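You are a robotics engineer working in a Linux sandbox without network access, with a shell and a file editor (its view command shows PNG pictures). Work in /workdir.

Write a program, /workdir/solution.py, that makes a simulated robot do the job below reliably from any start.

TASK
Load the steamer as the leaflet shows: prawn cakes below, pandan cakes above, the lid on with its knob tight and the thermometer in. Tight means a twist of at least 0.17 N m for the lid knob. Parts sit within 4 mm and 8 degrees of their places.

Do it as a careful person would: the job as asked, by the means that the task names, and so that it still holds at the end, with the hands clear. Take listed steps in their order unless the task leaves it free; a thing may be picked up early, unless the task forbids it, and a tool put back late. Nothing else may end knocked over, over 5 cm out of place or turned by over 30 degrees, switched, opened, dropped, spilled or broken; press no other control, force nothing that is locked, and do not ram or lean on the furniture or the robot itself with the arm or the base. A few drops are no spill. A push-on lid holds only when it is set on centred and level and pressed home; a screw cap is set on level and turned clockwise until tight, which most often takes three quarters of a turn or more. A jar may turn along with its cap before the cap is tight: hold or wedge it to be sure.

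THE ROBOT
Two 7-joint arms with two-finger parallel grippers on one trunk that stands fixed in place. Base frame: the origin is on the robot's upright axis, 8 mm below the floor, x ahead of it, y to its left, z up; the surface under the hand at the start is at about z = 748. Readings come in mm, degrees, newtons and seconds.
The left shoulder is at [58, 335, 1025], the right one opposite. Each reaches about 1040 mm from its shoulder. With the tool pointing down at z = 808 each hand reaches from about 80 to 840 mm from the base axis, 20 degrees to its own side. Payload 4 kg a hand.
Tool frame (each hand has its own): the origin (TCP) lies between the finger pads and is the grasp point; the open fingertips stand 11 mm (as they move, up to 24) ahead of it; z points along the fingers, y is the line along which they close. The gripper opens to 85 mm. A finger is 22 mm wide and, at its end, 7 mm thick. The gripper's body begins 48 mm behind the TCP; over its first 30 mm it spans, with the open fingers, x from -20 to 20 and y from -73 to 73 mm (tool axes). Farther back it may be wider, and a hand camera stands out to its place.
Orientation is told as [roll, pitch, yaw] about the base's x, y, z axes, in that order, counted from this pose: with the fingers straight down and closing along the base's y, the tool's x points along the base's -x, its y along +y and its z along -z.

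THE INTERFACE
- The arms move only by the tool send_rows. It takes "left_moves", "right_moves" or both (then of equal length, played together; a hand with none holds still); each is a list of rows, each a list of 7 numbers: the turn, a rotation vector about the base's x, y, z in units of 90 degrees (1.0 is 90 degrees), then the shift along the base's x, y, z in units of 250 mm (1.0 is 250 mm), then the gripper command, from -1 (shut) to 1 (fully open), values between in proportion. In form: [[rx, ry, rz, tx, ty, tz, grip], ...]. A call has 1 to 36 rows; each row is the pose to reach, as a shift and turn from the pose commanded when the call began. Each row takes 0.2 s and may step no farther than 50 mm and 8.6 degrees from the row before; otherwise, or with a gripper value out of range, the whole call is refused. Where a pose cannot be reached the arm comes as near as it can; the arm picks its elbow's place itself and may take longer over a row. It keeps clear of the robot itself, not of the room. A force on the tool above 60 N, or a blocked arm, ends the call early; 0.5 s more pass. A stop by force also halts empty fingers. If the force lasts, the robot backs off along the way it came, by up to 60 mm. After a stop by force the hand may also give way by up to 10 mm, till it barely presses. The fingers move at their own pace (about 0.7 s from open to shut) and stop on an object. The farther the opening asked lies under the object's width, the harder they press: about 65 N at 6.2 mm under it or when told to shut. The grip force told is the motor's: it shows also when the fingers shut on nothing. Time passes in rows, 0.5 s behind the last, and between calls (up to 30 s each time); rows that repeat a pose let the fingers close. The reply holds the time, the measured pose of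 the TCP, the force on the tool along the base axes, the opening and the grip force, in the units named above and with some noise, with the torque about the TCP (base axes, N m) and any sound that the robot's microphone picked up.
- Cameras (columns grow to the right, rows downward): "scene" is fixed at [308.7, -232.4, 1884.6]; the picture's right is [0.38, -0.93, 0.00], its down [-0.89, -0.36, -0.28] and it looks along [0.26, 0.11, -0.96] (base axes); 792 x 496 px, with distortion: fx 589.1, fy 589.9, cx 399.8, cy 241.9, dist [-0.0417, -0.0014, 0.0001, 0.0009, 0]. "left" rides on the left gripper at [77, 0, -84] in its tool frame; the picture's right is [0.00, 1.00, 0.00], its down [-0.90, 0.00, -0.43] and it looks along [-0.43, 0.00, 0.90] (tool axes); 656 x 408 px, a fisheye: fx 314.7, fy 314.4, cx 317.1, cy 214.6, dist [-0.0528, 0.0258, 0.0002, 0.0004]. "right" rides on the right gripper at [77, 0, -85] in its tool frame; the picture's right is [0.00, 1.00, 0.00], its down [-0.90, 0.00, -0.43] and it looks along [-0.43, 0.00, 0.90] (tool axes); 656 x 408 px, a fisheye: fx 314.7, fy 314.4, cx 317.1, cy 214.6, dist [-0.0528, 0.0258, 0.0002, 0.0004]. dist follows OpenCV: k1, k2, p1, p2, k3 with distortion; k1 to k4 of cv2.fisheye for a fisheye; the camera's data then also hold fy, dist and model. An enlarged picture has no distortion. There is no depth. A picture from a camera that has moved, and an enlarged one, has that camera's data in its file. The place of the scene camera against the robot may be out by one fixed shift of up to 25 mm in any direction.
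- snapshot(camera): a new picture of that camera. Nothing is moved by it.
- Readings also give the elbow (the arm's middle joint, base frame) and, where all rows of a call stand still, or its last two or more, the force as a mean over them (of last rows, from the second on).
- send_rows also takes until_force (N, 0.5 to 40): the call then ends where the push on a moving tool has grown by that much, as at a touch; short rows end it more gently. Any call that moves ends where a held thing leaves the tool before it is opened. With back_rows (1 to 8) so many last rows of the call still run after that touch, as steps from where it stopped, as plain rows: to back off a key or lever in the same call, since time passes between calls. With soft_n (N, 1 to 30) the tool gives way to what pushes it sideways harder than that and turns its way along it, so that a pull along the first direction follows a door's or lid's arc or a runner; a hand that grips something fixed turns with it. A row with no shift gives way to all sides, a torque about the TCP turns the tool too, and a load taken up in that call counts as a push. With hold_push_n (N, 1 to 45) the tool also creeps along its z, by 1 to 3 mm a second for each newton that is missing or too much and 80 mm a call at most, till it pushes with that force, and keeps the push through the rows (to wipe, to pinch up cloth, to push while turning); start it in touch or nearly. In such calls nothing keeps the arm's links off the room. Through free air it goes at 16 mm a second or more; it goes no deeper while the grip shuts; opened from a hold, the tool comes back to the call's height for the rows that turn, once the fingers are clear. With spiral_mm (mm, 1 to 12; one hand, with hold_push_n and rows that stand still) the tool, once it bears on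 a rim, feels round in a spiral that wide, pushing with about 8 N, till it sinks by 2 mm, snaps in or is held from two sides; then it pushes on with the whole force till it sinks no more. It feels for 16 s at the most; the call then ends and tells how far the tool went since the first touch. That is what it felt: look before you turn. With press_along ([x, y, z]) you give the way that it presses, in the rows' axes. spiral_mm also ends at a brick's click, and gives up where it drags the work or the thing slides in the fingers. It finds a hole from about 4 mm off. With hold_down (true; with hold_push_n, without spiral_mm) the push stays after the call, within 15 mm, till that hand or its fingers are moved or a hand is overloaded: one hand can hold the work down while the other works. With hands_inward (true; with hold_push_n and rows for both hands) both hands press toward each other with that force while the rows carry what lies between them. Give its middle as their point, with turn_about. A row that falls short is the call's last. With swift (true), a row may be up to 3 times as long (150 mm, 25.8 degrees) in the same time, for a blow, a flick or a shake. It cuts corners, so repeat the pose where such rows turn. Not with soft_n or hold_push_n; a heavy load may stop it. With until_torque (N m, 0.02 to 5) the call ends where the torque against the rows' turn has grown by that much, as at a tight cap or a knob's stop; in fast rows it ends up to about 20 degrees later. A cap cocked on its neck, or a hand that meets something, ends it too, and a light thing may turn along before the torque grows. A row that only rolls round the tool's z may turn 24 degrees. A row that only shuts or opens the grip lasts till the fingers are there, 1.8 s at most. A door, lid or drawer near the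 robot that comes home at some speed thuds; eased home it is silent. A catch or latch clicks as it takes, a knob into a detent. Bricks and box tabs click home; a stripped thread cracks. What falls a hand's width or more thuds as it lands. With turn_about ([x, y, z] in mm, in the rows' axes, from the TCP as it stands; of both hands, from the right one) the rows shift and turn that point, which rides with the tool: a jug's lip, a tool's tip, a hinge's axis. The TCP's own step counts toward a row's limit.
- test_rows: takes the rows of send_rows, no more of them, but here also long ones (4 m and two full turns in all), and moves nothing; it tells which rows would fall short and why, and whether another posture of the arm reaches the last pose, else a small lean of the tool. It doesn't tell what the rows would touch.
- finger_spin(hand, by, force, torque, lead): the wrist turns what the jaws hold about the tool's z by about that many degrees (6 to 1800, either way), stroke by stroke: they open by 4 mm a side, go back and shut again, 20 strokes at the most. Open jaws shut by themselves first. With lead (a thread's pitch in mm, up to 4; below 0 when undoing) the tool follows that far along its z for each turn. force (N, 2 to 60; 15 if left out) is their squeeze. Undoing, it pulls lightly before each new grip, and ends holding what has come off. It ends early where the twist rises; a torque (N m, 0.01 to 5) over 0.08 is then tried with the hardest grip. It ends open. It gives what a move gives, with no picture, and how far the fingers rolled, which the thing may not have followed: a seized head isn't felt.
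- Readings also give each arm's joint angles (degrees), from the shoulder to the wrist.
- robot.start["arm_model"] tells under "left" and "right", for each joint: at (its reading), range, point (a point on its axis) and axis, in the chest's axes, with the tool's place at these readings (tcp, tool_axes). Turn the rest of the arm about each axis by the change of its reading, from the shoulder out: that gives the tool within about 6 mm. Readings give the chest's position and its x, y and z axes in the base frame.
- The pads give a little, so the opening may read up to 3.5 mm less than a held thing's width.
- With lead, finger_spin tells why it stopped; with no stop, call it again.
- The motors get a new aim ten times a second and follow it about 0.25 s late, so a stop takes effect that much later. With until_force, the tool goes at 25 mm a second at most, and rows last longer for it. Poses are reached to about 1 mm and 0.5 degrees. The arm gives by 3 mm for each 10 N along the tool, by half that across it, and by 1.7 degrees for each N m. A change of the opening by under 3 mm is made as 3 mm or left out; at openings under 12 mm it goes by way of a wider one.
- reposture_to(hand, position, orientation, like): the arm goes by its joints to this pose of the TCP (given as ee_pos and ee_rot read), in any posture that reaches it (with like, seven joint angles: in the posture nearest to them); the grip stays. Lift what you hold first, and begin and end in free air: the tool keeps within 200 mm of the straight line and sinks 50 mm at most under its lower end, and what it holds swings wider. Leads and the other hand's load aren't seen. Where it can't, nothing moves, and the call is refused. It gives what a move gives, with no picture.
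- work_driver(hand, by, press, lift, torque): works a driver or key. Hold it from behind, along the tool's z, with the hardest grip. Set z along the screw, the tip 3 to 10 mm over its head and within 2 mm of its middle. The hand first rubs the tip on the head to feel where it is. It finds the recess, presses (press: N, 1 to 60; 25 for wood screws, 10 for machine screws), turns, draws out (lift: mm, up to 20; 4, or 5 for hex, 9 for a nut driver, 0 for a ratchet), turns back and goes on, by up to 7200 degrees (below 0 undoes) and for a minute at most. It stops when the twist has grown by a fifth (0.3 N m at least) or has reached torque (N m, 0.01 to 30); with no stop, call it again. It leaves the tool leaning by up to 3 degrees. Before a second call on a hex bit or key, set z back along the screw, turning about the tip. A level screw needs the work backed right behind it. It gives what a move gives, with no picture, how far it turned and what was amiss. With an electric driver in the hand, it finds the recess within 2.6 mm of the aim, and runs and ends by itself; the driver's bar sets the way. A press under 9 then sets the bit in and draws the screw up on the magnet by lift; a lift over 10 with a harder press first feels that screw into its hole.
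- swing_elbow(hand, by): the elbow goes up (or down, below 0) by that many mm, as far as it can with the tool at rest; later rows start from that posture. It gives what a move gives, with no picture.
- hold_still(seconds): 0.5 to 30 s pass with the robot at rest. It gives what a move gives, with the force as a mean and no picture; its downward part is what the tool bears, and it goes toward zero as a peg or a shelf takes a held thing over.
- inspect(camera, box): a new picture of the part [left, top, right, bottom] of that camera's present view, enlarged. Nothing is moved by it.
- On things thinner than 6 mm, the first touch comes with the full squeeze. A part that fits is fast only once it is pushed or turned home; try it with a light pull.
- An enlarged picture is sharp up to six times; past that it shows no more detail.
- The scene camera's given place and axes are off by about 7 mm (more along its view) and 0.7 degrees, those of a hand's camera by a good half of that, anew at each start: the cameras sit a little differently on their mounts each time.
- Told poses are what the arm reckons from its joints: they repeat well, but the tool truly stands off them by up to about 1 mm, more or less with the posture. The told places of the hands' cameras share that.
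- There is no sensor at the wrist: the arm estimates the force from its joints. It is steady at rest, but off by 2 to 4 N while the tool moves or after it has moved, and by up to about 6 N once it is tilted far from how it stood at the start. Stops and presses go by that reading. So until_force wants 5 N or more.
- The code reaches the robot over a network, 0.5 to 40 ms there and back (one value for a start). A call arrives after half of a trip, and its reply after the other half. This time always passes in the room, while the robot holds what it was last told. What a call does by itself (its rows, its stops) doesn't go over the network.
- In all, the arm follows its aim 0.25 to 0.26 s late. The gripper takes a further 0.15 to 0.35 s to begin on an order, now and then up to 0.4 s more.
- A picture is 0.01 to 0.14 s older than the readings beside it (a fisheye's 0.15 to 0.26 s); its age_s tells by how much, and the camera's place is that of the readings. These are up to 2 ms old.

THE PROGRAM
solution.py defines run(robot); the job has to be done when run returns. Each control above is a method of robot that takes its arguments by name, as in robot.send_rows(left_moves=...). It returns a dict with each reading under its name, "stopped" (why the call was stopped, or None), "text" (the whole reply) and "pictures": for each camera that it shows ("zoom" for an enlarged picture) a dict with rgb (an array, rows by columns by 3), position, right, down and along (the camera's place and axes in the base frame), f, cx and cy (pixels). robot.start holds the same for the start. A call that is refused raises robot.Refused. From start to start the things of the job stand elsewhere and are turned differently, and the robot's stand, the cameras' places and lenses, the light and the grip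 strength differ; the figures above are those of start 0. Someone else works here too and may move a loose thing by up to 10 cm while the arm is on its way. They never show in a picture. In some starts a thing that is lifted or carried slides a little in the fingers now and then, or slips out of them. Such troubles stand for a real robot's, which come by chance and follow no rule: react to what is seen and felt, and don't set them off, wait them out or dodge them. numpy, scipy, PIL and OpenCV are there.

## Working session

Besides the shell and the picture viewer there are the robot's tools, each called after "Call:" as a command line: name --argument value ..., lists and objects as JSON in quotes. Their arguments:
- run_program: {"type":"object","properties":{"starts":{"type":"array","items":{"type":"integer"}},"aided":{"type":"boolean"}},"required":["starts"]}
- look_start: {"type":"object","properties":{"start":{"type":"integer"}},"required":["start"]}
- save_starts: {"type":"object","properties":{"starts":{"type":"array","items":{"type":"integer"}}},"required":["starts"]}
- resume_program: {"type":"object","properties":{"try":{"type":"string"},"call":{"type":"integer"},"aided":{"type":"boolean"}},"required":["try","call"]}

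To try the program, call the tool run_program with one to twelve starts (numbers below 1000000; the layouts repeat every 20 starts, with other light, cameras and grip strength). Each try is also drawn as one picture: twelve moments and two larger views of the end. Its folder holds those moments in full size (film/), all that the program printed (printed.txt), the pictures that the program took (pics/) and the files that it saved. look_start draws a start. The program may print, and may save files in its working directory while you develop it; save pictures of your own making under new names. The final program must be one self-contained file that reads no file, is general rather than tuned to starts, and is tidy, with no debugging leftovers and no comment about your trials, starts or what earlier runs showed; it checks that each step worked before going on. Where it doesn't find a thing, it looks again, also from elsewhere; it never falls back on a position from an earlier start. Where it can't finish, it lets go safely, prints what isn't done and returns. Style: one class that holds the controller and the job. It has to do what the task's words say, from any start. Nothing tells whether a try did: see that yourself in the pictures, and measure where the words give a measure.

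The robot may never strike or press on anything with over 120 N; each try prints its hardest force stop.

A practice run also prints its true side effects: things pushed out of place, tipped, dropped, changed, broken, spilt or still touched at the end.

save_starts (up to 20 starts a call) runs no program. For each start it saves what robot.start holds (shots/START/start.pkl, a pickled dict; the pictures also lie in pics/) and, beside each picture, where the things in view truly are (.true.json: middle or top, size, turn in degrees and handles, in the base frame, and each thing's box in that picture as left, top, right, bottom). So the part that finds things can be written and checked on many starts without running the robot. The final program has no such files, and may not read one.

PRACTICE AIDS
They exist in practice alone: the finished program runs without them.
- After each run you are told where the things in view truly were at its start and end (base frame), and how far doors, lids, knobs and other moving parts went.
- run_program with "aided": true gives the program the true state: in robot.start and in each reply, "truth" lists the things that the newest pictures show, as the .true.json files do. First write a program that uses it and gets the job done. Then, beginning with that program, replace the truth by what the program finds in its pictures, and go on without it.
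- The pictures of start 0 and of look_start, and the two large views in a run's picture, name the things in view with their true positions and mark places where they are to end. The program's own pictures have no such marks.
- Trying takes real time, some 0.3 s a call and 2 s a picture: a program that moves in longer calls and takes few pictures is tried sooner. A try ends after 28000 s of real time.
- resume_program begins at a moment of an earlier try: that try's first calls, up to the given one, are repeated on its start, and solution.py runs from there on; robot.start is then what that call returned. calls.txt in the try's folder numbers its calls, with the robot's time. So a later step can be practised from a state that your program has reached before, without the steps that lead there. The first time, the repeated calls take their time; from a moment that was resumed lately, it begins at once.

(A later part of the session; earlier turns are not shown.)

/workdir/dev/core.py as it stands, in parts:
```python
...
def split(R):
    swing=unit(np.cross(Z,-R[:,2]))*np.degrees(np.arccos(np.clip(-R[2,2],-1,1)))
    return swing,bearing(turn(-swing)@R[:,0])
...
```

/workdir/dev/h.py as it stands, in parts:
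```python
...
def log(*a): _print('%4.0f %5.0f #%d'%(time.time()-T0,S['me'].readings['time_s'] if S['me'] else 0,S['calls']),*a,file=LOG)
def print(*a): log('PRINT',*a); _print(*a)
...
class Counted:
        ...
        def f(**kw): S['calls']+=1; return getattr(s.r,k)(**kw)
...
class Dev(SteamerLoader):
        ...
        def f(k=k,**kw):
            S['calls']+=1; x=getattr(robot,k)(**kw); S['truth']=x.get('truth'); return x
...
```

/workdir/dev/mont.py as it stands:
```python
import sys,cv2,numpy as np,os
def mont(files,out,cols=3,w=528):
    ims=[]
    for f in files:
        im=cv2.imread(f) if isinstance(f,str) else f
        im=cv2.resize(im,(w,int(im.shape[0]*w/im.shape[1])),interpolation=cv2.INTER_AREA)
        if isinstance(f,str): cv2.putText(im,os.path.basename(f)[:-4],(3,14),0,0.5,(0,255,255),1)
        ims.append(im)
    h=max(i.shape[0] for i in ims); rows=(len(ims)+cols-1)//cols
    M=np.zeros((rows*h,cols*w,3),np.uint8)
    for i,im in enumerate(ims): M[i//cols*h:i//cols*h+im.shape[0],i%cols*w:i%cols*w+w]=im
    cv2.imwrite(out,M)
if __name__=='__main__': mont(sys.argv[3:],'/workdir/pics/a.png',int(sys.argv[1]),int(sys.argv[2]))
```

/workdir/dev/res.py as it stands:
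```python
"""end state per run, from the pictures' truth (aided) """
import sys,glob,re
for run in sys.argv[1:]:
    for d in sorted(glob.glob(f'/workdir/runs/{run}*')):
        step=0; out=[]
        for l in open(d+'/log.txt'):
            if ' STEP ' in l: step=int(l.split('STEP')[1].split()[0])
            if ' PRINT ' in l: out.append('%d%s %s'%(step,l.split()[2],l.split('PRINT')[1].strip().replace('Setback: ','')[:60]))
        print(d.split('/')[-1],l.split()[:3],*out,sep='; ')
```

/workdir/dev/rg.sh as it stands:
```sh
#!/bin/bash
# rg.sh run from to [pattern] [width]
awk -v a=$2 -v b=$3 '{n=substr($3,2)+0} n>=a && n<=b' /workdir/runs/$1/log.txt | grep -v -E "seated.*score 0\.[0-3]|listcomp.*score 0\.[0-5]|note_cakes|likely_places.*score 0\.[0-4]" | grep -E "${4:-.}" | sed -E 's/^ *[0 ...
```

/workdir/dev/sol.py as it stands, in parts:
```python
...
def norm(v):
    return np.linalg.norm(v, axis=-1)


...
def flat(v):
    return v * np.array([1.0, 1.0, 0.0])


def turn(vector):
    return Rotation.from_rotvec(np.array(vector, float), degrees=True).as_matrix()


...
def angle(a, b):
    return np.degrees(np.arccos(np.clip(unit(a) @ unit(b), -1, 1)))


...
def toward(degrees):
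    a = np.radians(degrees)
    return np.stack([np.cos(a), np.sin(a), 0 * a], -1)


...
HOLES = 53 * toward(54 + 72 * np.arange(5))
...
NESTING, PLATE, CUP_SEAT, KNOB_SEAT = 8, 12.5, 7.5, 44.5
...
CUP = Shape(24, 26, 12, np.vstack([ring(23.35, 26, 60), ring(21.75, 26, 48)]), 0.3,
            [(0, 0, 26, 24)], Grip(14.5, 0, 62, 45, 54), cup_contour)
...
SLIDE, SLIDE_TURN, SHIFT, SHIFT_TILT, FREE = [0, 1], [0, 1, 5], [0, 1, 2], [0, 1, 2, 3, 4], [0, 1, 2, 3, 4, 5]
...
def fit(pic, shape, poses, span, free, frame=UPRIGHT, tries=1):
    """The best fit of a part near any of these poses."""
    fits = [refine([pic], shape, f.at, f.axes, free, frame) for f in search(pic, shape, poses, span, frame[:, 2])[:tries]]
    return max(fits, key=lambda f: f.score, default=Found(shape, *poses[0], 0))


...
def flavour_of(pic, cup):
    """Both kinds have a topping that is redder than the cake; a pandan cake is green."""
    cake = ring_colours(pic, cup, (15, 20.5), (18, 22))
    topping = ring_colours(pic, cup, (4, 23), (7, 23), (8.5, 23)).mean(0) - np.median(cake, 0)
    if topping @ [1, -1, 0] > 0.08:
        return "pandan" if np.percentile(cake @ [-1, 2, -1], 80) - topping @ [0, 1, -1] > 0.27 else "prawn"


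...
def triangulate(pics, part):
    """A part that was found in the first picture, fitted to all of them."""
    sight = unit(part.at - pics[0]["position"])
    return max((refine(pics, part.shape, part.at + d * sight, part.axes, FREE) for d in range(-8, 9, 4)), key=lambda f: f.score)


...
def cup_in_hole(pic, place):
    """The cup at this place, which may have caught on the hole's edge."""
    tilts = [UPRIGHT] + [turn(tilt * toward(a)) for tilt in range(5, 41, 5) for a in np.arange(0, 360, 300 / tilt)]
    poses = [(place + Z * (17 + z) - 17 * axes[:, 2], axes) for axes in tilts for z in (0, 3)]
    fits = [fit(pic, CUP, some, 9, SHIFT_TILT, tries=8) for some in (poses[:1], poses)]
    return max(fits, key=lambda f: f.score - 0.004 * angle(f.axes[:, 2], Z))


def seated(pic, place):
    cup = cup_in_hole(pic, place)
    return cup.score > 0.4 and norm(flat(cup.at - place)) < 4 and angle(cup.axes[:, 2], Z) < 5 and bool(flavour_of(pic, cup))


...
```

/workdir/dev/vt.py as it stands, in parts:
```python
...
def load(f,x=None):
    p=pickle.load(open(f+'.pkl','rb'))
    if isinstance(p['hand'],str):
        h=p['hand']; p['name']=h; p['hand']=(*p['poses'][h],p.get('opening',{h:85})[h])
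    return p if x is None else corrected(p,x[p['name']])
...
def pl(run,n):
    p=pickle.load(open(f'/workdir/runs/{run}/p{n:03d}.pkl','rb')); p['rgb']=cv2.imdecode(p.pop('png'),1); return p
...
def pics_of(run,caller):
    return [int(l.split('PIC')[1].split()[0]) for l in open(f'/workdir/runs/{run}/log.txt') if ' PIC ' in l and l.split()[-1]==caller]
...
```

```bash
cd /workdir && ls runs/002_start1 runs/002_start1/pics runs/003_start0 runs/003_start0/pics | head -80; cat dev/vt.py; cat dev/e0.py | head -40
```

```text
runs/002_start1:
pics

runs/002_start1/pics:
000_left.json
000_left.png
000_right.json
000_right.png
000_scene.json
000_scene.png

runs/003_start0:
cake.png
calls.txt
film
film.png
leaf.png
leafa.png
leafb.png
leafc.png
leafd.png
lid.png
pics
pot.png
printed.txt
scene.png
small.png
solution.py
tier.png

runs/003_start0/pics:
000_left.json
000_left.png
000_right.json
000_right.png
000_scene.json
000_scene.png
002_scene.json
002_scene.png
003_zoom.json
003_zoom.png
004_zoom.json
004_zoom.png
005_zoom.json
005_zoom.png
006_zoom.json
006_zoom.png
007_zoom.json
007_zoom.png
008_zoom.json
008_zoom.png
009_zoom.json
009_zoom.png
010_zoom.json
010_zoom.png
011_zoom.json
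011_zoom.png
012_zoom.json
012_zoom.png
import sys,pickle,glob,time,os
sys.path.insert(0,'/workdir/dev')
from sol import *
from mont import mont
np.set_printoptions(precision=2,suppress=True,linewidth=220)
def load(f,x=None):
    p=pickle.load(open(f+'.pkl','rb'))
    if isinstance(p['hand'],str):
        h=p['hand']; p['name']=h; p['hand']=(*p['poses'][h],p.get('opening',{h:85})[h])
    return p if x is None else corrected(p,x[p['name']])
def corrected(pic,x):
    A=np.stack([pic['right'],pic['down'],pic['along']],1); B=A@turn(x[3:6])
    return {**pic,'position':pic['position']+A@x[:3],'right':B[:,0],'down':B[:,1],'along':B[:,2]}
def draw(pic,items,k=1):
    im=cv2.resize(pic['rgb'][...,::-1],None,fx=k,fy=k,interpolation=cv2.INTER_CUBIC)
    for shape,f in items:
        for u in outline(pic,shape,f[0],f[1])[1]:
            u=(u+.5+.5j)*k-.5-.5j; cv2.circle(im,(int(u.real*16),int(u.imag*16)),20,(255,0,255),-1,cv2.LINE_AA,4)
    return im
def truth(run): return pickle.load(open(run+'/truth.pkl','rb'))
def get(T,n,p): return sorted([t for t in T if t['name']==n],key=lambda t:norm(np.array(t['centre'][:2])-p[:2]))[0]
def foot(t): return np.array([*t['centre'][:2],t['foot_top_z'][0]])
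import json
def shot(s,h):
    st=pickle.load(open(f'/workdir/shots/{s}/start.pkl','rb')); p=dict(st['pictures'][h])
    p['hand']=(np.array(st[h+'_ee_pos']),Rotation.from_euler('xyz',st[h+'_ee_rot'],degrees=True).as_matrix()@np.diag([-1.,1,-1]),85)
    T={}
    for c in('scene','left','right'):
        for t in json.load(open(f'/workdir/shots/{s}/pics/000_{c}.true.json'))['things']: T[(t['name'],tuple(t['centre']))]=t
    return p,list(T.values())
SHOTS=list(range(20))+list(range(200,260))
def pl(run,n):
    p=pickle.load(open(f'/workdir/runs/{run}/p{n:03d}.pkl','rb')); p['rgb']=cv2.imdecode(p.pop('png'),1); return p
def drawf(pic,fs,k=1): return draw(pic,[(f.shape,(f.at,f.axes)) for f in fs],k)
def pics_of(run,caller):
    return [int(l.split('PIC')[1].split()[0]) for l in open(f'/workdir/runs/{run}/log.txt') if ' PIC ' in l and l.split()[-1]==caller]
def sheet(ims,cols,w,out='/workdir/pics/a.png'):
    h=int(max(i.shape[0]*w/i.shape[1] for i in ims)); S=np.zeros((-(-len(ims)//cols)*h,cols*w,3),np.uint8)
    for k,i in enumerate(ims):
        j=cv2.resize(i,(w,int(i.shape[0]*w/i.shape[1])),interpolation=cv2.INTER_AREA); S[k//cols*h:k//cols*h+len(j),k%cols*w:k%cols*w+w]=j
    cv2.imwrite(out,S)
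import numpy as np
def run(robot):
    G={'left':30,'right':18}; last=[None]
    def show(r,tag=''):
        p=robot.snapshot(camera='right'); T=sorted({(t['name'],tuple(t['centre'])):t for t in p['truth']}.values(),key=lambda t:t['centre'][2])
        s=' | '.join('%d %d %d %d'%(*t['centre'],t['yaw']) for t in T if t['name'] in('steamer tier','steamer pot'))+' '+str([t['tilt'] for t in T if 'cake' in t['name'] and t['tilt']])
        print(tag,*[x for h in('left','right') for x in(h[0].upper(),*r[h+'_ee_pos'],'a',r[h+'_ee_rot'][2],'F',*r[h+'_contact_force'],'M',r[h+'_moment'][2],'o',r[h+'_opening'],r[h+'_gripper_force'])],(r['stopped'] or '')[:150],*['%s %d %d %d y%d t%d'%(t['name'][-4:],*t['centre'],t['yaw'],t['tilt']) for t in T if t['name'] in('steamer lid','lid knob')],'|| '+s if s!=last[0] else ''); last[0]=s
        return r['stopped']
    def go(a=0,z=0,g=None,n=1,x=0,y=0,h='left',**kw):
        if g is not None: G[h]=g
        return robot.send_rows(**{h+'_moves':[[0,0,a*k/n/90,x*k/n/250,y*k/n/250,z*k/n/250,G[h]/42.5-1] for k in range(1,n+1)]},**kw)
    def text(r): print([l[:300] for l in r['text'].split('\n') if not l.startswith(('stops so','left_','right_','chest','left joints','right joints'))])
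```

View /workdir/runs/057_start416/film.png

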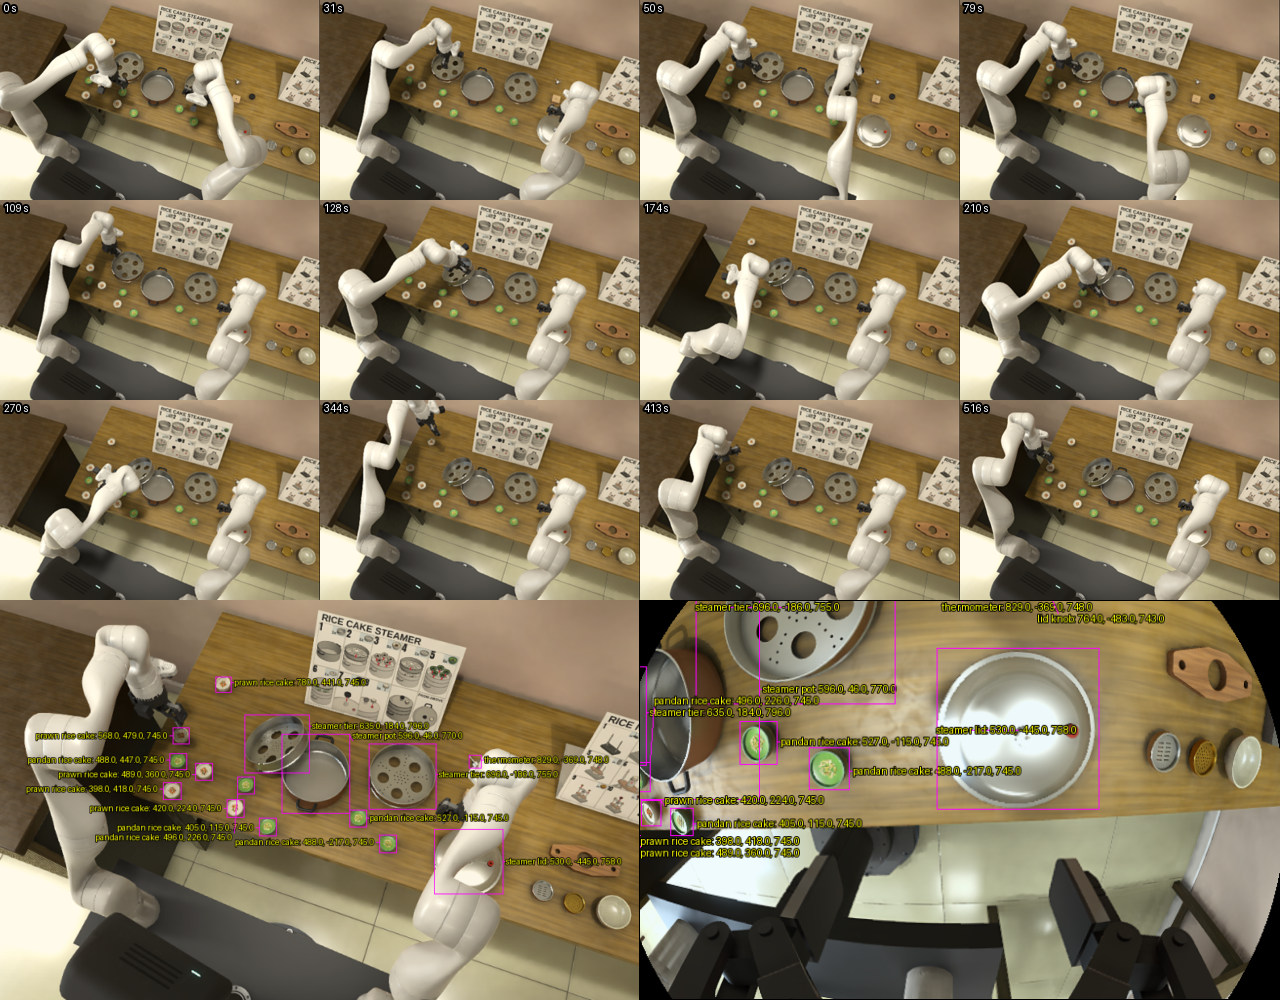

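View /workdir/runs/003_start0/leaf.png

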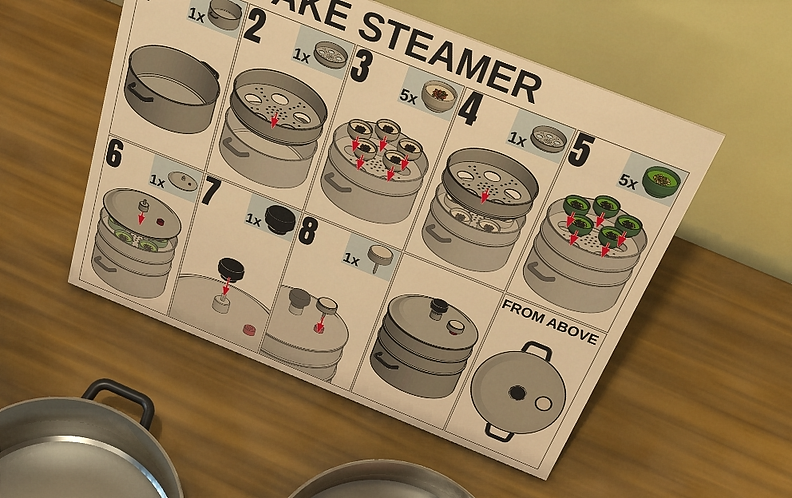

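```bash
cd /workdir && for i in 1 2 3 4 5 6 7 8 9; do echo "== e$i"; cut -c1-230 dev/e$i.py | head -14; done; grep -n -A14 "def hold_lid\|def tighten" dev/p3_old.py | cut -c1-150 | head -40
```

```text
== e1
def run(robot):
    b=B(robot)
    # left gripper seen by the right camera
    b.move('left',[480,60,1000],down(90))
    b.move('right',[480,-130,1040],down(-90,0))
    b.move('right',[480,-130,1000],down(-90,70))
    b.snap('right','g0')
    for w in (85,48,22,0):
        b.move('left',w=w,hold=4)
        b.zoom('right',[480,60,1050],90,'g_a%d'%w)
    b.move('left',[480,60,1000],down(0))
    for w in (85,48,22,0):
        b.move('left',w=w,hold=4)
        b.zoom('right',[460,60,1050],90,'g_b%d'%w)
== e2
def run(robot):
    b=B(robot)
    t=b.T('tier',[700,200])[0]; c=np.array(t['centre']); z0=t['foot_top_z'][0]; c[2]=z0+8
    pot=np.array(b.T('pot')[0]['centre'])
    def lookat(h,P,yaw,tilt,dist):
        R=down(yaw,tilt); cam=b.cam[h]; d=R@np.array([-0.25,0,0.968])
        b.move(h,P-d*dist-R@cam['position'],R,hold=2)
    for h,sg,cc in(('left',1,c),('right',-1,np.array([696,-263,z0+8.]))):
        for i,(yaw,tilt,dist) in enumerate([(20,0,260),(90,30,260),(180,0,330),(180,30,260),(270,30,260),(270,-10,260)]):
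            lookat(h,cc,sg*yaw,tilt,dist)
            b.zoom(h,cc,85,'cal_%s%d'%(h,i)); b.snap(h,'calf_%s%d'%(h,i))
        b.move(h,[550,sg*350,1000],down(180))
    h='right'
    for n,P,rad in(('lid',[522,-504,770],105),('knob',[748,-431,765],30),('th',[791,-480,770],35),('cup',[453,-232,765],32),('pot',[639,-21,820],125)):
== e3
def run(robot):
    b=B(robot); T0=list(b.truth)
    pot=b.T('pot')[0]; z0=pot['foot_top_z'][0]; pc=np.array([*pot['centre'][:2],z0]); py=pot['yaw']
    park={'left':([450,380,z0+330],180),'right':([450,-380,z0+330],-180)}
    for h in park: b.go(h,np.array(park[h][0]),park[h][1])
    def near(n,p):
        t=b.T(n,p)[0]; print('   TRUE',t['name'],t['centre'],t['yaw'],t['tilt'],t['foot_top_z']); return t
    for lvl,(h,sg,kind) in enumerate((('left',1,'prawn'),('right',-1,'pandan'))):
        t=b.T('tier',[600,sg*300])[0]; c=np.array([*t['centre'][:2],z0]); foot=68+38*lvl
        g=c+[0,sg*94,48]
        b.go(h,g+Z*60,180,w=25); b.move(h,g); b.fine(h,g); b.move(h,w=0); b.move(h,d=Z*(foot+30),step=20); t=near('tier',c+Z*(foot+50))
        dy=(py-t['yaw']+36)%72-36; off=rotv(Z*dy)@(b.pose(h)[0]-t['centre'])
        b.go(h,pc+Z*(foot+23+30)+off,180+dy); b.fine(h,pc+Z*(foot+23+14)+off); b.snap(h,'ht%d'%lvl)
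        b.move(h,d=-Z*20,step=2,until_force=8); b.move(h,w=20); b.move(h,d=Z*70); t=near('tier',pc+Z*(foot+23))
== e4
def run(robot):
    b=B(robot); h='right'; b.g[h]=-1
    r=robot.test_rows(right_moves=[[0,0,0,0,0,0.2,1],[0,0,1.9,0,0,0.2,1],[0,0,2.9,0,0,0.2,1]]); print({k:v for k,v in r.items() if k!='truth'})
    r=robot.test_rows(right_moves=[[0,0,0,0,0,0.2,1]]); print({k:v for k,v in r.items() if k!='truth'})
    r=robot.test_rows(right_moves=[[0,0,0,2,0,0.2,1]]); print({k:v for k,v in r.items() if k!='truth'})
    def sh(): print('    ',[(t['name'][-4:],t['centre'],t['yaw']) for t in b.truth if 'cake' not in t['name'] and 'pot' not in t['name'] and abs(t['centre'][1]+29)<20])
    def rel(a=0,dz=0,n=1,hold=0,w=None,tag='',**kw):
        if w is not None: b.g[h]=w/42.5-1
        rows=[[0,0,-(i+1)*a/n/90,0,0,dz*(i+1)/n/250,b.g[h]] for i in range(n)]
        return b.take(robot.send_rows(right_moves=rows+rows[-1:]*hold,**kw),h,tag)
    rel(dz=-16,n=16,until_force=6); sh()
    rel(dz=-2,hold=3); rel(72,-.2,8,tag='turn'); sh(); rel(dz=2,hold=2)
    for k in range(9):
        rel(w=48); rel(-180,0,18,tag='back'); rel(w=0); rel(dz=-6,n=2,hold=2,tag='push')
== e5
def run(robot):
    b=B(robot); h='right'; b.g[h]=-1
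    def sh():
        k=b.T('knob')[0]; l=b.T('steamer lid')[0]; print('     rel',(k['yaw']-l['yaw']+180)%360-180,l['centre'],l['yaw'],k['centre'],b.r['left_contact_force'])
    def rel(a=0,dz=0,n=1,hold=0,w=None,tag='',h='right',**kw):
        if w is not None: b.g[h]=w/42.5-1
        rows=[[0,0,-(i+1)*a/n/90,0,0,dz*(i+1)/n/250,b.g[h]] for i in range(n)]
        return b.take(robot.send_rows(**{h+'_moves':rows+rows[-1:]*hold},**kw),h,tag)
    rel(dz=6,n=2); rel(w=48); rel(-225,0,23)
    P=np.array([565,-29+65,842+20.5]); R=down(270,-50); tip=R@[10,0,23]
    b.go('left',P-tip+[0,120,60],270,-50); b.move('left',P-tip+[0,0,12],w=14); print(b.r['left_joint angles'])
    rel(dz=-20,n=10,h='left',until_force=6); rel(dz=-10,n=3,h='left'); sh(); b.snap('scene','s'); b.snap('left','l')
    rel(w=0)
    for j in range(30):
== e6
def run(robot):
    b=B(robot); h='right'; b.g[h]=-1; z0=736.3
    def sh(): b.show('therm')
    def rel(d=(0,0,0),n=1,hold=0,w=None,tag='',h='right',**kw):
        if w is not None: b.g[h]=w/42.5-1
        rows=[[0,0,0,*(np.array(d)*(i+1)/n/250),b.g[h]] for i in range(n)]
        return b.take(robot.send_rows(**{h+'_moves':rows+rows[-1:]*hold},**kw),h,tag)
    rel(Z*6,2); rel(w=48); rel(Z*80,3)
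    c=np.array([496,-205,z0]); b.go(h,c+Z*250,-90,45,w=24)
    R=down(-90,45); p=c+Z*27-R@[0,0,19]
    b.move(h,p+Z*50,R); b.move(h,p,R,step=10); rel(w=0); sh(); rel(Z*50,3); sh(); b.snap(h,'a')
    s=np.array([600,-300,z0]); R=down(-90,-45); p=s+[0,21,17]-R@[0,0,19]
    b.move(h,p+Z*60,R); b.move(h,p+Z*6,R,step=15); sh(); rel(-Z*10,10,until_force=5); sh(); b.snap('scene','b'); rel(w=20); sh(); rel(Z*90,4); sh()
    R=down(-90,56); p=s+Z*17-R@[-2,0,14]
== e7
def run(robot):
    b=C(robot); h='right'; o='left'; z0=736.3
    def sh(): b.show('therm')
    b.go(h,d=Z*6); b.go(h,w=48); b.go(h,d=Z*80); b.cmd[h]=b.pose(h)
    c=np.array([496,-205,z0]); R=tool(17,35,197); p=c+Z*29-R@[0,0,16]
    b.go(h,p+Z*220,R,w=24); b.go(h,p+Z*50,R); b.go(h,p,R,step=10); b.go(h,w=0); sh(); b.go(h,d=Z*100); sh(); P,R=b.pose(h); b.zoom(h,P+R@[0,0,20],45,'a')
    dial=R.T@(c+Z*6-p); stem=R.T@Z
    H=np.array([480,-250,z0+230]); az=75; RL=tool(az,40,az); s=RL[:,2]
    RR=tool(az+180,145-40,az+180); print(RR@stem,s)
    b.go(h,H-RR@dial,RR); sh()
    pl=H-RL@[0,0,16]
    b.go(o,pl-s*60+Z*80,RL,w=55); b.go(o,pl-s*60,hold=1); b.zoom(o,H,45,'b'); b.zoom(h,H,45,'c'); sh(); print(H+s*15)
    b.go(o,pl,step=10,hold=1); b.snap('scene','d'); b.snap(o,'e'); sh(); b.go(o,w=28); sh(); b.go(h,w=30); sh(); b.go(h,d=-RR[:,2]*60,step=15,hold=1); sh()
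    b.zoom(o,H,35,'f'); b.zoom(h,H+s*15,40,'g')
== e8
def run(robot):
    import sys; sys.stdout=open('log.txt','w',1); b=C(robot); T={}
    def note():
        for t in b.truth: T[(t['name'],*np.round(np.array(t['centre'][:2])/3))]=t
    def get(n,p): return sorted([t for t in T.values() if t['name']==n],key=lambda t:norm(np.array(t['centre'][:2])-p))
    note(); z0=[t for t in T.values()][0]['foot_top_z'][0]
    def over(h,x,y,H,name):
        P=np.array([x,y,740.]); a=b.natural(h,P); b.aim(h,P,tool(a,25,a+180),H); b.snap(h,name); note()
    def park(h): b.go(h,[420,400*SIDE[h],1050],tool(0))
    park('right')
    for h in SIDE:
        sg=SIDE[h]
        for i,(x,y) in enumerate([(430,380),(650,330),(460,80)] if sg>0 else [(450,-150),(720,-330),(680,-560),(430,-480)]): over(h,x,y,400,'sv_%s%d'%(h,i))
        t=get('steamer tier',[600,sg*300])[0]; c=np.array([*t['centre'][:2],z0+13]); a=b.natural(h,c)
== e9
def run(robot):
    import sys; sys.stdout=open('log.txt','w',1); b=C(robot)
    for h in SIDE:
        print(b.r[h+'_joint angles'],b.r[h+'_elbow'])
        try: b.take(robot.swing_elbow(hand=h,by=150),h,'swing'); print(b.r[h+'_elbow'])
        except robot.Refused as e: print('REF',e)
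    b.go('right',[450,-400,1050],tool(0))
    h='left'
    b.go(h,[450,100,1100],tool(-30))
    b.go(h,[450,150,1150],tool(-90,0,0),hold=1); b.snap(h,'a')
    b.go(h,[450,200,1200],tool(-90,45,-90),hold=1); b.snap(h,'b')
    b.go(h,[600,200,1150],tool(-50,45,-50),hold=1); b.snap(h,'c')
    b.go(h,[450,250,1050],tool(-10))
    h='right'
476:    def hold_lid(self, hand, lid):
477-        """Presses on the lid's slope with the fingertips, from the side, so that it does not turn with the knob."""
478-        bearings = [SIDE[hand] * a for a in range(50, 131, 10) if angle(toward(SIDE[hand] * a), lid.axes[:, 0]) > 28]
479-        poses = [(lid.at + 65 * toward(a) + Z * 36 - tool(a, -50) @ [10, 0, 23], tool(a, -50)) for a in bearings]
480-        self.travel(hand, *self.easiest(hand, poses, 14, [((abs(a) - 90) / 15) ** 2 for a in bearings])[0], 14)
481-        if not self.move(hand, by=Z * -26, shift=2, until_force=6):
482-            raise RuntimeError("the holding hand did not meet the lid")
483-        self.move(hand, by=Z * -11, shift=3)
484-
485:    def tighten(self):
486-        """Screws the knob down stroke by stroke until the twist shows that it is tight."""
487-        def at_knob(hand, lid, roll, turned=0):
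488-            heading = bearing(lid.at - SHOULDER[hand]) + roll
489-            return grip_pose(KNOB, lid.at + Z * (KNOB_SEAT - min(turned / 360, 4)), heading)
490-
491-        hand = min(SIDE, key=lambda h: strain(h, *at_knob(h, self.parts["lid"], 0)) + 20 * SIDE[h])
492-        lid = self.examine(hand, "lid", LID)
493-        at, axes = at_knob(hand, lid, 80)
494-        self.travel(hand, at + Z * 22, axes, KNOB.grip.loose)
495-        self.hold_lid(OTHER[hand], lid)
496-        if self.move(hand, at, until_force=10):
497-            raise RuntimeError("the fingers met something at the knob")
498-        tight = False
499-        for turned in range(0, 2200, 160):
```

```bash
cd /workdir/dev && nproc && cat > u12.py <<'EOF'
from vt import *
from multiprocessing import Pool
cv2.setNumThreads(1)
def one(a):
    run,n=a; above,aslant=pl(run,n),pl(run,n+1)
    if not aslant['truth'] or not aslant['top']: return []
    at,axes=aslant['top']; out=[]
    for place in at+HOLES@axes.T+Z*CUP_SEAT:
        T=[t for t in aslant['truth'] if 'cake' in t['name'] and norm(np.array(t['centre'])-place-Z*13)<22]
        t=min(T,key=lambda t:norm(np.array(t['centre'])-place-Z*13)) if T else None
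        good=bool(t and t['tilt']<4 and norm(flat(np.array(t['centre'])-place))<4.5)
        c=cup_in_hole(aslant,place); c2=triangulate([aslant,above],c)
        out.append((run,n,good,t and t['tilt'],seated(aslant,place),seated(above,place),round(angle(c.axes[:,2],Z),1),round(c.score,2),round(angle(c2.axes[:,2],Z),1),round(c2.score,2),np.round(c2.at-place,1)))
    return out
if __name__=='__main__':
    J=[]
    for d in sorted(glob.glob('/workdir/runs/0[45]*')):
        r=d.split('/')[-1]
        if os.path.exists(d+'/log.txt'):
            P=pics_of(r,'check_tier'); k=0
            while k+1<len(P):
                if P[k+1]==P[k]+1: J.append((r,P[k])); k+=2
                else: k+=1
    R=sum(Pool(4).map(one,J),[]); pickle.dump(R,open('/tmp/u12.pkl','wb'))
    import collections
    print(len(J),collections.Counter((r[2],r[3] is not None,bool(r[4]),bool(r[5])) for r in R))
    for r in R:
        if r[3] is not None and not(r[2] and r[4]): print(*r)
EOF
time python3 u12.py 2>&1 | cut -c1-200 | tail -70
```

```text
2
Still running in the background as job /tmp/bash_jobs.1000/088ff4b9c5c8 (pid 14850).
```

```bash
J=/tmp/bash_jobs.1000/088ff4b9c5c8; ls $J; cat $J/rc $J/stdout $J/stderr 2>/dev/null | tail -80; ps aux | grep u12 | head; grep -c "PIC.*check_tier" /workdir/runs/0[45]*/log.txt | awk -F: '{s+=$2} END {print s/2}'
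```

```text
pid
stderr
stdout
waiter
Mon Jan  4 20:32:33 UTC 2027
2
agent    15242  0.0  0.0   4320  2696 ?        S    20:57   0:00 grep u12
144.5
```

```bash
J=/tmp/bash_jobs.1000/088ff4b9c5c8; for i in $(seq 50); do [ -f $J/rc ] && break; sleep 10; done; cat $J/rc $J/stdout $J/stderr 2>/dev/null | tail -80; ps aux | grep u12 | head -6 | cut -c1-90
```

```text
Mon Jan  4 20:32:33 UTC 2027
2
agent    15319  0.0  0.0   4320  2636 ?        S    21:10   0:00 grep u12
```

```bash
J=/tmp/bash_jobs.1000/088ff4b9c5c8; kill -- -$(cat $J/pid); cd /workdir/dev; export OMP_NUM_THREADS=1 OPENBLAS_NUM_THREADS=1
grep -c "PIC.*check_tier" /workdir/runs/0[45]*/log.txt | awk -F: '$2>0{sub(/.*runs\//,"",$1); sub(/\/log.txt/,"",$1); printf "%s:%d ",$1,$2/2}'; echo
timeout 200 python3 -c "
from u12 import *
n=pics_of('057_start435','check_tier')[0]
t=time.time(); R=one(('057_start435',n)); print(time.time()-t)
for r in R: print(*r)
"
```

```text
044_start308:1 045_start318:1 046_start304:2 047_start320:16 047_start321:11 047_start322:7 047_start323:17 047_start325:7 047_start326:8 047_start327:15 047_start329:8 048_start320:2 049_start327:2 050_start323:2 051_start308:3 052_start406:1 053_start412:1 053_start419:2 053_start435:1 057_start400:4 057_start402:2 057_start403:3 057_start404:4 057_start409:3 057_start410:2 057_start411:2 057_start412:2 057_start414:2 057_start418:4 057_start435:9 
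6.557709455490112
057_start435 48 True 0 False True 5.4 0.8 6.6 0.69 [-0.9  2.1 -3.7]
057_start435 48 True 0 True False 0.8 0.74 0.4 0.72 [-0.6  0.3 -0.2]
057_start435 48 True 0 False True 5.6 0.77 7.2 0.74 [ 1.1 -2.2 -0.1]
057_start435 48 True 0 False True 5.9 0.84 1.4 0.83 [ 0.5  0.1 -0.4]
057_start435 48 True 0 False True 5.3 0.87 1.3 0.84 [ 0.3  0.7 -0.6]
```

```bash
cd /workdir/dev; export OMP_NUM_THREADS=1 OPENBLAS_NUM_THREADS=1
cat > u12.py <<'EOF'
from vt import *
from multiprocessing import Pool
cv2.setNumThreads(1)
def both(pic,place):
    tilts = [UPRIGHT] + [turn(tilt * toward(a)) for tilt in range(5, 41, 5) for a in np.arange(0, 360, 300 / tilt)]
    poses = [(place + Z * (17 + z) - 17 * axes[:, 2], axes) for axes in tilts for z in (0, 3)]
    return [fit(pic, CUP, some, 9, SHIFT_TILT, tries=8) for some in (poses[:1], poses)]
def one(a):
    run,n=a; above,aslant=pl(run,n),pl(run,n+1)
    if not aslant['truth'] or not aslant['top']: return []
    at,axes=aslant['top']; out=[]
    for place in at+HOLES@axes.T+Z*CUP_SEAT:
        T=[t for t in aslant['truth'] if 'cake' in t['name'] and norm(np.array(t['centre'])-place-Z*13)<22]
        if not T: continue
        t=min(T,key=lambda t:norm(np.array(t['centre'])-place-Z*13))
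        F=both(aslant,place); F+=[triangulate([aslant,above],f) for f in F]
        out.append((run,n,t['tilt'],np.array(t['centre'])-place-Z*13,bool(flavour_of(aslant,F[0])),[(f.score,angle(f.axes[:,2],Z),f.at+17*f.axes[:,2]-place-Z*17) for f in F]))
    return out
if __name__=='__main__':
    J=[]
    for d in sorted(glob.glob('/workdir/runs/0[45]*')):
        r=d.split('/')[-1]
        if os.path.exists(d+'/log.txt'):
            P=pics_of(r,'check_tier'); k=0
            while k+1<len(P):
                if P[k+1]==P[k]+1: J.append((r,P[k])); k+=2
                else: k+=1
    R=sum(Pool(2).map(one,J,1),[]); pickle.dump(R,open('/tmp/u12.pkl','wb')); print(len(R))
EOF
time timeout 560 python3 u12.py
```

```text
391
real	2m12.878s
user	4m15.266s
sys	0m1.690s
```

```bash
cd /workdir/dev; cat > u13.py <<'EOF'
from vt import *
R=pickle.load(open('/tmp/u12.pkl','rb'))
f=lambda F:' | '.join('%.2f t%2.0f d%.0f z%4.1f'%(s,t,norm(d[:2]),d[2]) for s,t,d in F)
seen=set()
for run,n,tilt,d,fl,F in R:
    good=tilt<4 and norm(d[:2])<4.5
    b=max(F[:2],key=lambda x:x[0]-.004*x[1]); ok=b[0]>.4 and norm(b[2][:2])<4 and b[1]<5 and fl
    key=(run,tilt,*np.round(d/3))
    if (not good or not ok) and key not in seen and tilt<60: seen.add(key); print(run[:3],run[-3:],n,'GOOD' if good else 'bad ',tilt,np.round(d).astype(int),int(fl),int(ok),f(F))
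EOF
python3 u13.py
```

```text
047 321 85 GOOD 0 [-2 -2  0] 1 0 0.46 t 1 d1 z 2.4 | 0.53 t16 d4 z 1.1 | 0.45 t 2 d2 z 0.6 | 0.44 t13 d1 z-3.8
047 321 122 GOOD 0 [-1 -2  0] 0 0 0.44 t 1 d2 z-0.7 | 0.44 t 7 d1 z-3.1 | 0.45 t 1 d1 z 0.4 | 0.46 t 7 d1 z-2.6
047 321 204 GOOD 0 [-1 -1  0] 0 0 0.46 t 1 d1 z 0.5 | 0.46 t 1 d1 z 0.5 | 0.42 t 1 d1 z 0.7 | 0.42 t 1 d1 z 0.7
047 322 38 GOOD 0 [ 0  0 -1] 1 0 0.69 t 1 d1 z 2.1 | 0.73 t 6 d2 z 3.9 | 0.76 t 1 d0 z 0.3 | 0.76 t 1 d0 z 0.3
047 323 95 bad  0 [-11  16   4] 1 0 0.62 t 4 d13 z-2.2 | 0.71 t31 d12 z-5.0 | 0.62 t 7 d17 z 3.8 | 0.70 t30 d16 z 1.7
047 325 29 bad  17 [-2  1  1] 1 0 0.73 t 5 d1 z-0.2 | 0.78 t28 d1 z 4.5 | 0.73 t 6 d0 z-1.3 | 0.68 t22 d2 z-2.2
047 326 48 bad  16 [ 1 -1  2] 1 0 0.72 t 7 d1 z-3.8 | 0.80 t16 d1 z 1.5 | 0.73 t 7 d1 z-3.5 | 0.84 t16 d1 z 2.3
047 326 55 bad  14 [ 1 -1  2] 1 0 0.73 t 2 d1 z 0.7 | 0.82 t13 d1 z 1.7 | 0.80 t 7 d1 z 2.5 | 0.84 t14 d1 z 3.1
047 326 62 bad  15 [ 1 -2  2] 1 0 0.73 t 4 d1 z 0.7 | 0.82 t15 d1 z 1.8 | 0.77 t 8 d1 z 2.7 | 0.82 t16 d1 z 3.3
047 327 65 GOOD 0 [ 0  3 -1] 1 0 0.84 t 1 d2 z 0.3 | 0.86 t 6 d2 z 3.3 | 0.82 t 1 d2 z 1.3 | 0.82 t 1 d2 z 1.3
057 400 48 GOOD 0 [0 1 1] 1 0 0.80 t 0 d2 z 0.2 | 0.82 t 5 d1 z-1.4 | 0.83 t 1 d1 z 0.2 | 0.84 t 5 d1 z-1.4
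057 400 48 GOOD 0 [-1  2  1] 1 0 0.82 t 1 d1 z 0.4 | 0.86 t 3 d4 z 4.6 | 0.81 t 1 d1 z 0.1 | 0.83 t 5 d1 z-1.3
057 402 48 GOOD 0 [-1  1 -1] 1 0 0.87 t 1 d2 z 0.3 | 0.88 t 3 d5 z 4.0 | 0.88 t 2 d1 z-1.5 | 0.78 t 6 d2 z-0.1
057 404 48 GOOD 0 [ 1 -2 -1] 1 0 0.84 t 1 d2 z 1.5 | 0.87 t 3 d5 z 5.7 | 0.85 t 1 d1 z 0.6 | 0.85 t 3 d1 z-0.2
057 412 48 GOOD 0 [ 2 -1 -1] 1 0 0.84 t 1 d1 z 0.9 | 0.87 t 3 d4 z 5.6 | 0.83 t 2 d2 z-0.7 | 0.75 t 2 d1 z-2.0
057 418 86 bad  26 [-3 -2  1] 1 0 0.69 t 1 d3 z-2.9 | 0.89 t25 d2 z 1.4 | 0.73 t 4 d2 z-5.1 | 0.83 t24 d2 z 0.4
057 435 48 GOOD 0 [ 1  0 -1] 1 0 0.74 t 1 d1 z-0.1 | 0.80 t 5 d3 z 5.8 | 0.75 t 2 d1 z-0.5 | 0.69 t 7 d0 z-3.8
```

```bash
cd /workdir && grep -B1 -E "PRINT.*(tier slipped|lid slipped|left the tool)" runs/0[3-5]*/log.txt | grep -v "^--" | sed -E 's/runs\///; s/\/log.txt.//; s/ +/ /g; s/ e \[.*//' | cut -c1-130 | paste - - | awk '{print}' | sed -E 's/\t[^#]*#[0-9]+ PRINT Setback://' | cut -c1-170; for k in 3 5 7; do echo step $k $(grep -l "STEP $k " runs/0[3-5]*/log.txt | wc -l); done; python3 dev/res.py 057_start418 | cut -c1-300; dev/rg.sh 057_start416 44 62 . 190
```

```text
035_start300 292 276 #152 r move<grasp [ 676.6 -354.9 820.5] h-12 l0 the upper tier slipped out of the right hand
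035_start300 292 277 #153 l move<set_opening [519. 387.3 989. ] h-0 l0 stopped in row 1 (right hand): the held thing left the tool; the commanded pose is now th
035_start303 377 356 #201 PIC 65 left find_cake stopped in row 14 (left hand): the held thing left the tool; the commanded pose is now th
035_start304 869 620 #394 l round_knob<stroke [561.1 -27.3 956.8] h-66 l1 stopped in row 2 (left hand): the held thing left the tool; the commanded pose is now the
035_start308 962 656 #411 l round_knob<stroke [ 524.3 -105.2 958.5] h-83 l0 stopped in row 2 (left hand): the held thing left the tool; the commanded pose is now the
052_start403 552 486 #269 r travel<carry [ 408.7 -259.7 868.7] h15 l1 the lid slipped out of the right hand
052_start403 578 517 #288 r travel<carry [ 410. -264.9 846.5] h-24 l0 the lid slipped out of the right hand
052_start405 480 420 #243 r travel<carry [ 528.6 -286.3 845.4] h24 l1 the lid slipped out of the right hand
053_start418 715 510 #273 r move<grasp [ 354.2 -461.3 818.3] h24 l0 stopped in row 3 (right hand): the held thing left the tool; the commanded pose is now th
053_start437 137 111 #56 l move<grasp [526.9 116.9 806.7] h-36 l0 the lower tier slipped out of the left hand
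057_start4002893 1535 #846 l round_knob<turn_by_feel [640. -20.5 966.2] h-63 l1 stopped in row 2 (right hand): the held thing left the tool; the commanded pose is now t
057_start416 145 117 #57 l travel<carry [628.6 206.1 870.3] h-9 l0 the lower tier slipped out of the left hand
step 3 64
step 5 68
step 7 60
057_start418; ['4139', '2670', '#1537']; 6#243 the pandan cake 9 slipped out of the left hand; 10#1537 The steamer is loaded.
#44 PIC 20 left sweep
#45 l travel<look_down [459.3 114.3 1007.6] h-29 l5 e [0.4 0.2 -0.1] 0.1 F [-0.6 -0.8 1.3] M-0.05 o 85.0 0.0 j [28 18 0 92 0 65 1] 
#46 PIC 21 left sweep
#46 table 732.8130865999129 {'left': array([-0.1, 4.2, -11.3, 0.4, 0.1, 0.1]), 'right': array([2.7, 3.6, 2.9, 0.1, -0.2, -0])} clutter 941
#46 lower tier [659.2 269.6 732.8] 0.94
#46 upper tier [697.2 -183.4 732.8] 0.95
#46 pot [595.6 46.5 732.8] 0.94
#46 leaflet 0 [844.6 -30.4 732.8] 0.30
#46 leaflet 1 [820.9 -853.5 732.8] 0.14
#46 pandan cake 1 [491.2 -219.2 732.8] 0.86
#46 pandan cake 2 [497.9 224.7 732.8] 0.80
#46 pandan cake 3 [408.1 114.8 732.8] 0.82
#46 prawn cake 4 [418.8 225.7 732.8] 0.67
#46 pandan cake 5 [530.2 -115.7 732.8] 0.88
#46 prawn cake 6 [782.2 444.6 732.8] 0.84
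#46 prawn cake 7 [489 361.4 732.8] 0.85
#46 prawn cake 8 [397.4 421.2 732.8] 0.86
#46 prawn cake 9 [567.6 482.6 732.8] 0.87
#46 pandan cake 10 [488.8 446.8 732.8] 0.85
#46 STEP 3 stack
#47 l travel<look_down [567.9 62 922.3] h-28 l25 e [0.5 0.3 0.2] 0.1 F [-0.2 -1.7 1.8] M0.25 o 85.0 0.1 j [29 28 2 100 -2 27 3] 
#48 PIC 22 left look_closely
#48 locate look_closely pot [595.7 46.9 732.8] yaw 98.2 tilt 0.0 score 0.91 ERR [-0.3 -0.1 0.8] yaw 0.2 ttilt 0
#49 l travel<look_down [627.5 273.6 906.9] h-6 l25 e [0.1 0.6 -0.2] 0.2 F [-2.5 -1.2 1.2] M0.06 o 85.0 0.0 j [9 29 5 102 -7 24 7] 
#50 PIC 23 left look_closely
#50 locate look_closely tier [658.1 268.6 732.5] yaw 57.3 tilt 0.6 score 0.92 ERR [0.1 -0.2 0.5] yaw 0.3 ttilt 0
#51 l travel<grasp [677.9 361.1 828.5] h-12 l0 e [0.2 0.6 0.1] 0.3 F [0.1 0.6 1.5] M0.10 o 25.4 0.1 j [-1 53 4 63 -4 64 18] 
#52 PIC 24 left grasp
#52 fit grasp tier [658.8 268.9 732.8] yaw 57.3 tilt 0.0 score 0.90 ERR [0.8 -0.1 0.8] yaw 0.3 ttilt 0
#53 l move<grasp [678.4 360.9 810.1] h-12 l0 e [0.1 0.1 -0.3] 0.3 F [-0.6 0.7 0.8] M0.05 o 25.0 0.1 j [-1 54 4 64 -4 62 18] 
#54 l move<grasp [678.4 361 780.2] h-12 l0 e [0.1 0.2 -0.2] 0.3 F [1.2 -0.8 1.3] M-0.02 o 25.4 0.1 j [-1 57 4 65 -4 58 18] 
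#55 l move<set_opening [678.2 361.2 780.1] h-12 l0 e [-0.1 0.4 -0.3] 0.2 F [1.8 -0.7 0.7] M-0.02 o 4.7 89.8 j [-1 57 4 65 -4 59 18] 
#56 l move<grasp [678.4 361.5 804.6] h-12 l0 e [0.1 0.7 0.2] 0.3 F [0.2 -1.5 -2.7] M-0.10 o 4.7 90.0 j [-1 55 4 64 -4 61 17] 
#57 l travel<carry [628.6 206.1 870.3] h-9 l0 e [21.5 65.6 -3.8] 1.3 F [0.9 0.1 -1.2] M0.02 o 0.0 72.9 j [14 46 5 71 -4 64 -1] stopped in row 9 (left hand): the held thing left the tool; the
#57 PRINT Setback: the lower tier slipped out of the left hand
#57 TRACE ['persist', 'stack', 'carry', 'travel', 'play', 'play'] the lower tier slipped out of the left hand
#58 l move<set_opening [628.6 206.3 870] h-9 l0 e [0 0.2 -0.3] 0.1 F [0.2 0 -0.7] M0.03 o 8.2 0.3 j [14 46 5 71 -4 64 -1] 
#59 l move<let_go [628.3 206.4 900.8] h-9 l0 e [-0.3 0.3 0.5] 0.1 F [-0.8 -1 0.2] M0.00 o 8.2 0.0 j [14 44 5 69 -4 68 -1] 
#59 TRACE ['persist', 'stack', 'carry', 'travel', 'play', 'play'] the lower tier slipped out of the left hand
#60 r move<set_opening [519.9 -363.4 972.7] h0 l0 e [-0.1 0.1 -0.1] 0.3 F [0.9 -0.5 1.1] M0.01 o 85.0 0.1 j [1 24 8 90 -4 66 8] 
#61 r move<let_go [520.1 -363.4 1003.2] h0 l0 e [0.1 0.1 0.4] 0.4 F [0.5 -1.1 -0.3] M-0.29 o 85.0 0.2 j [1 23 8 86 -3 71 8] 
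#62 r travel<park [519.6 -363.2 972.7] h0 l0 e [-0.4 -0.1 -0.1] 0.3 F [-0.9 -1.2 0.1] M0.16 o 85.0 0.1 j [1 24 8 90 -4 66 8] 
```

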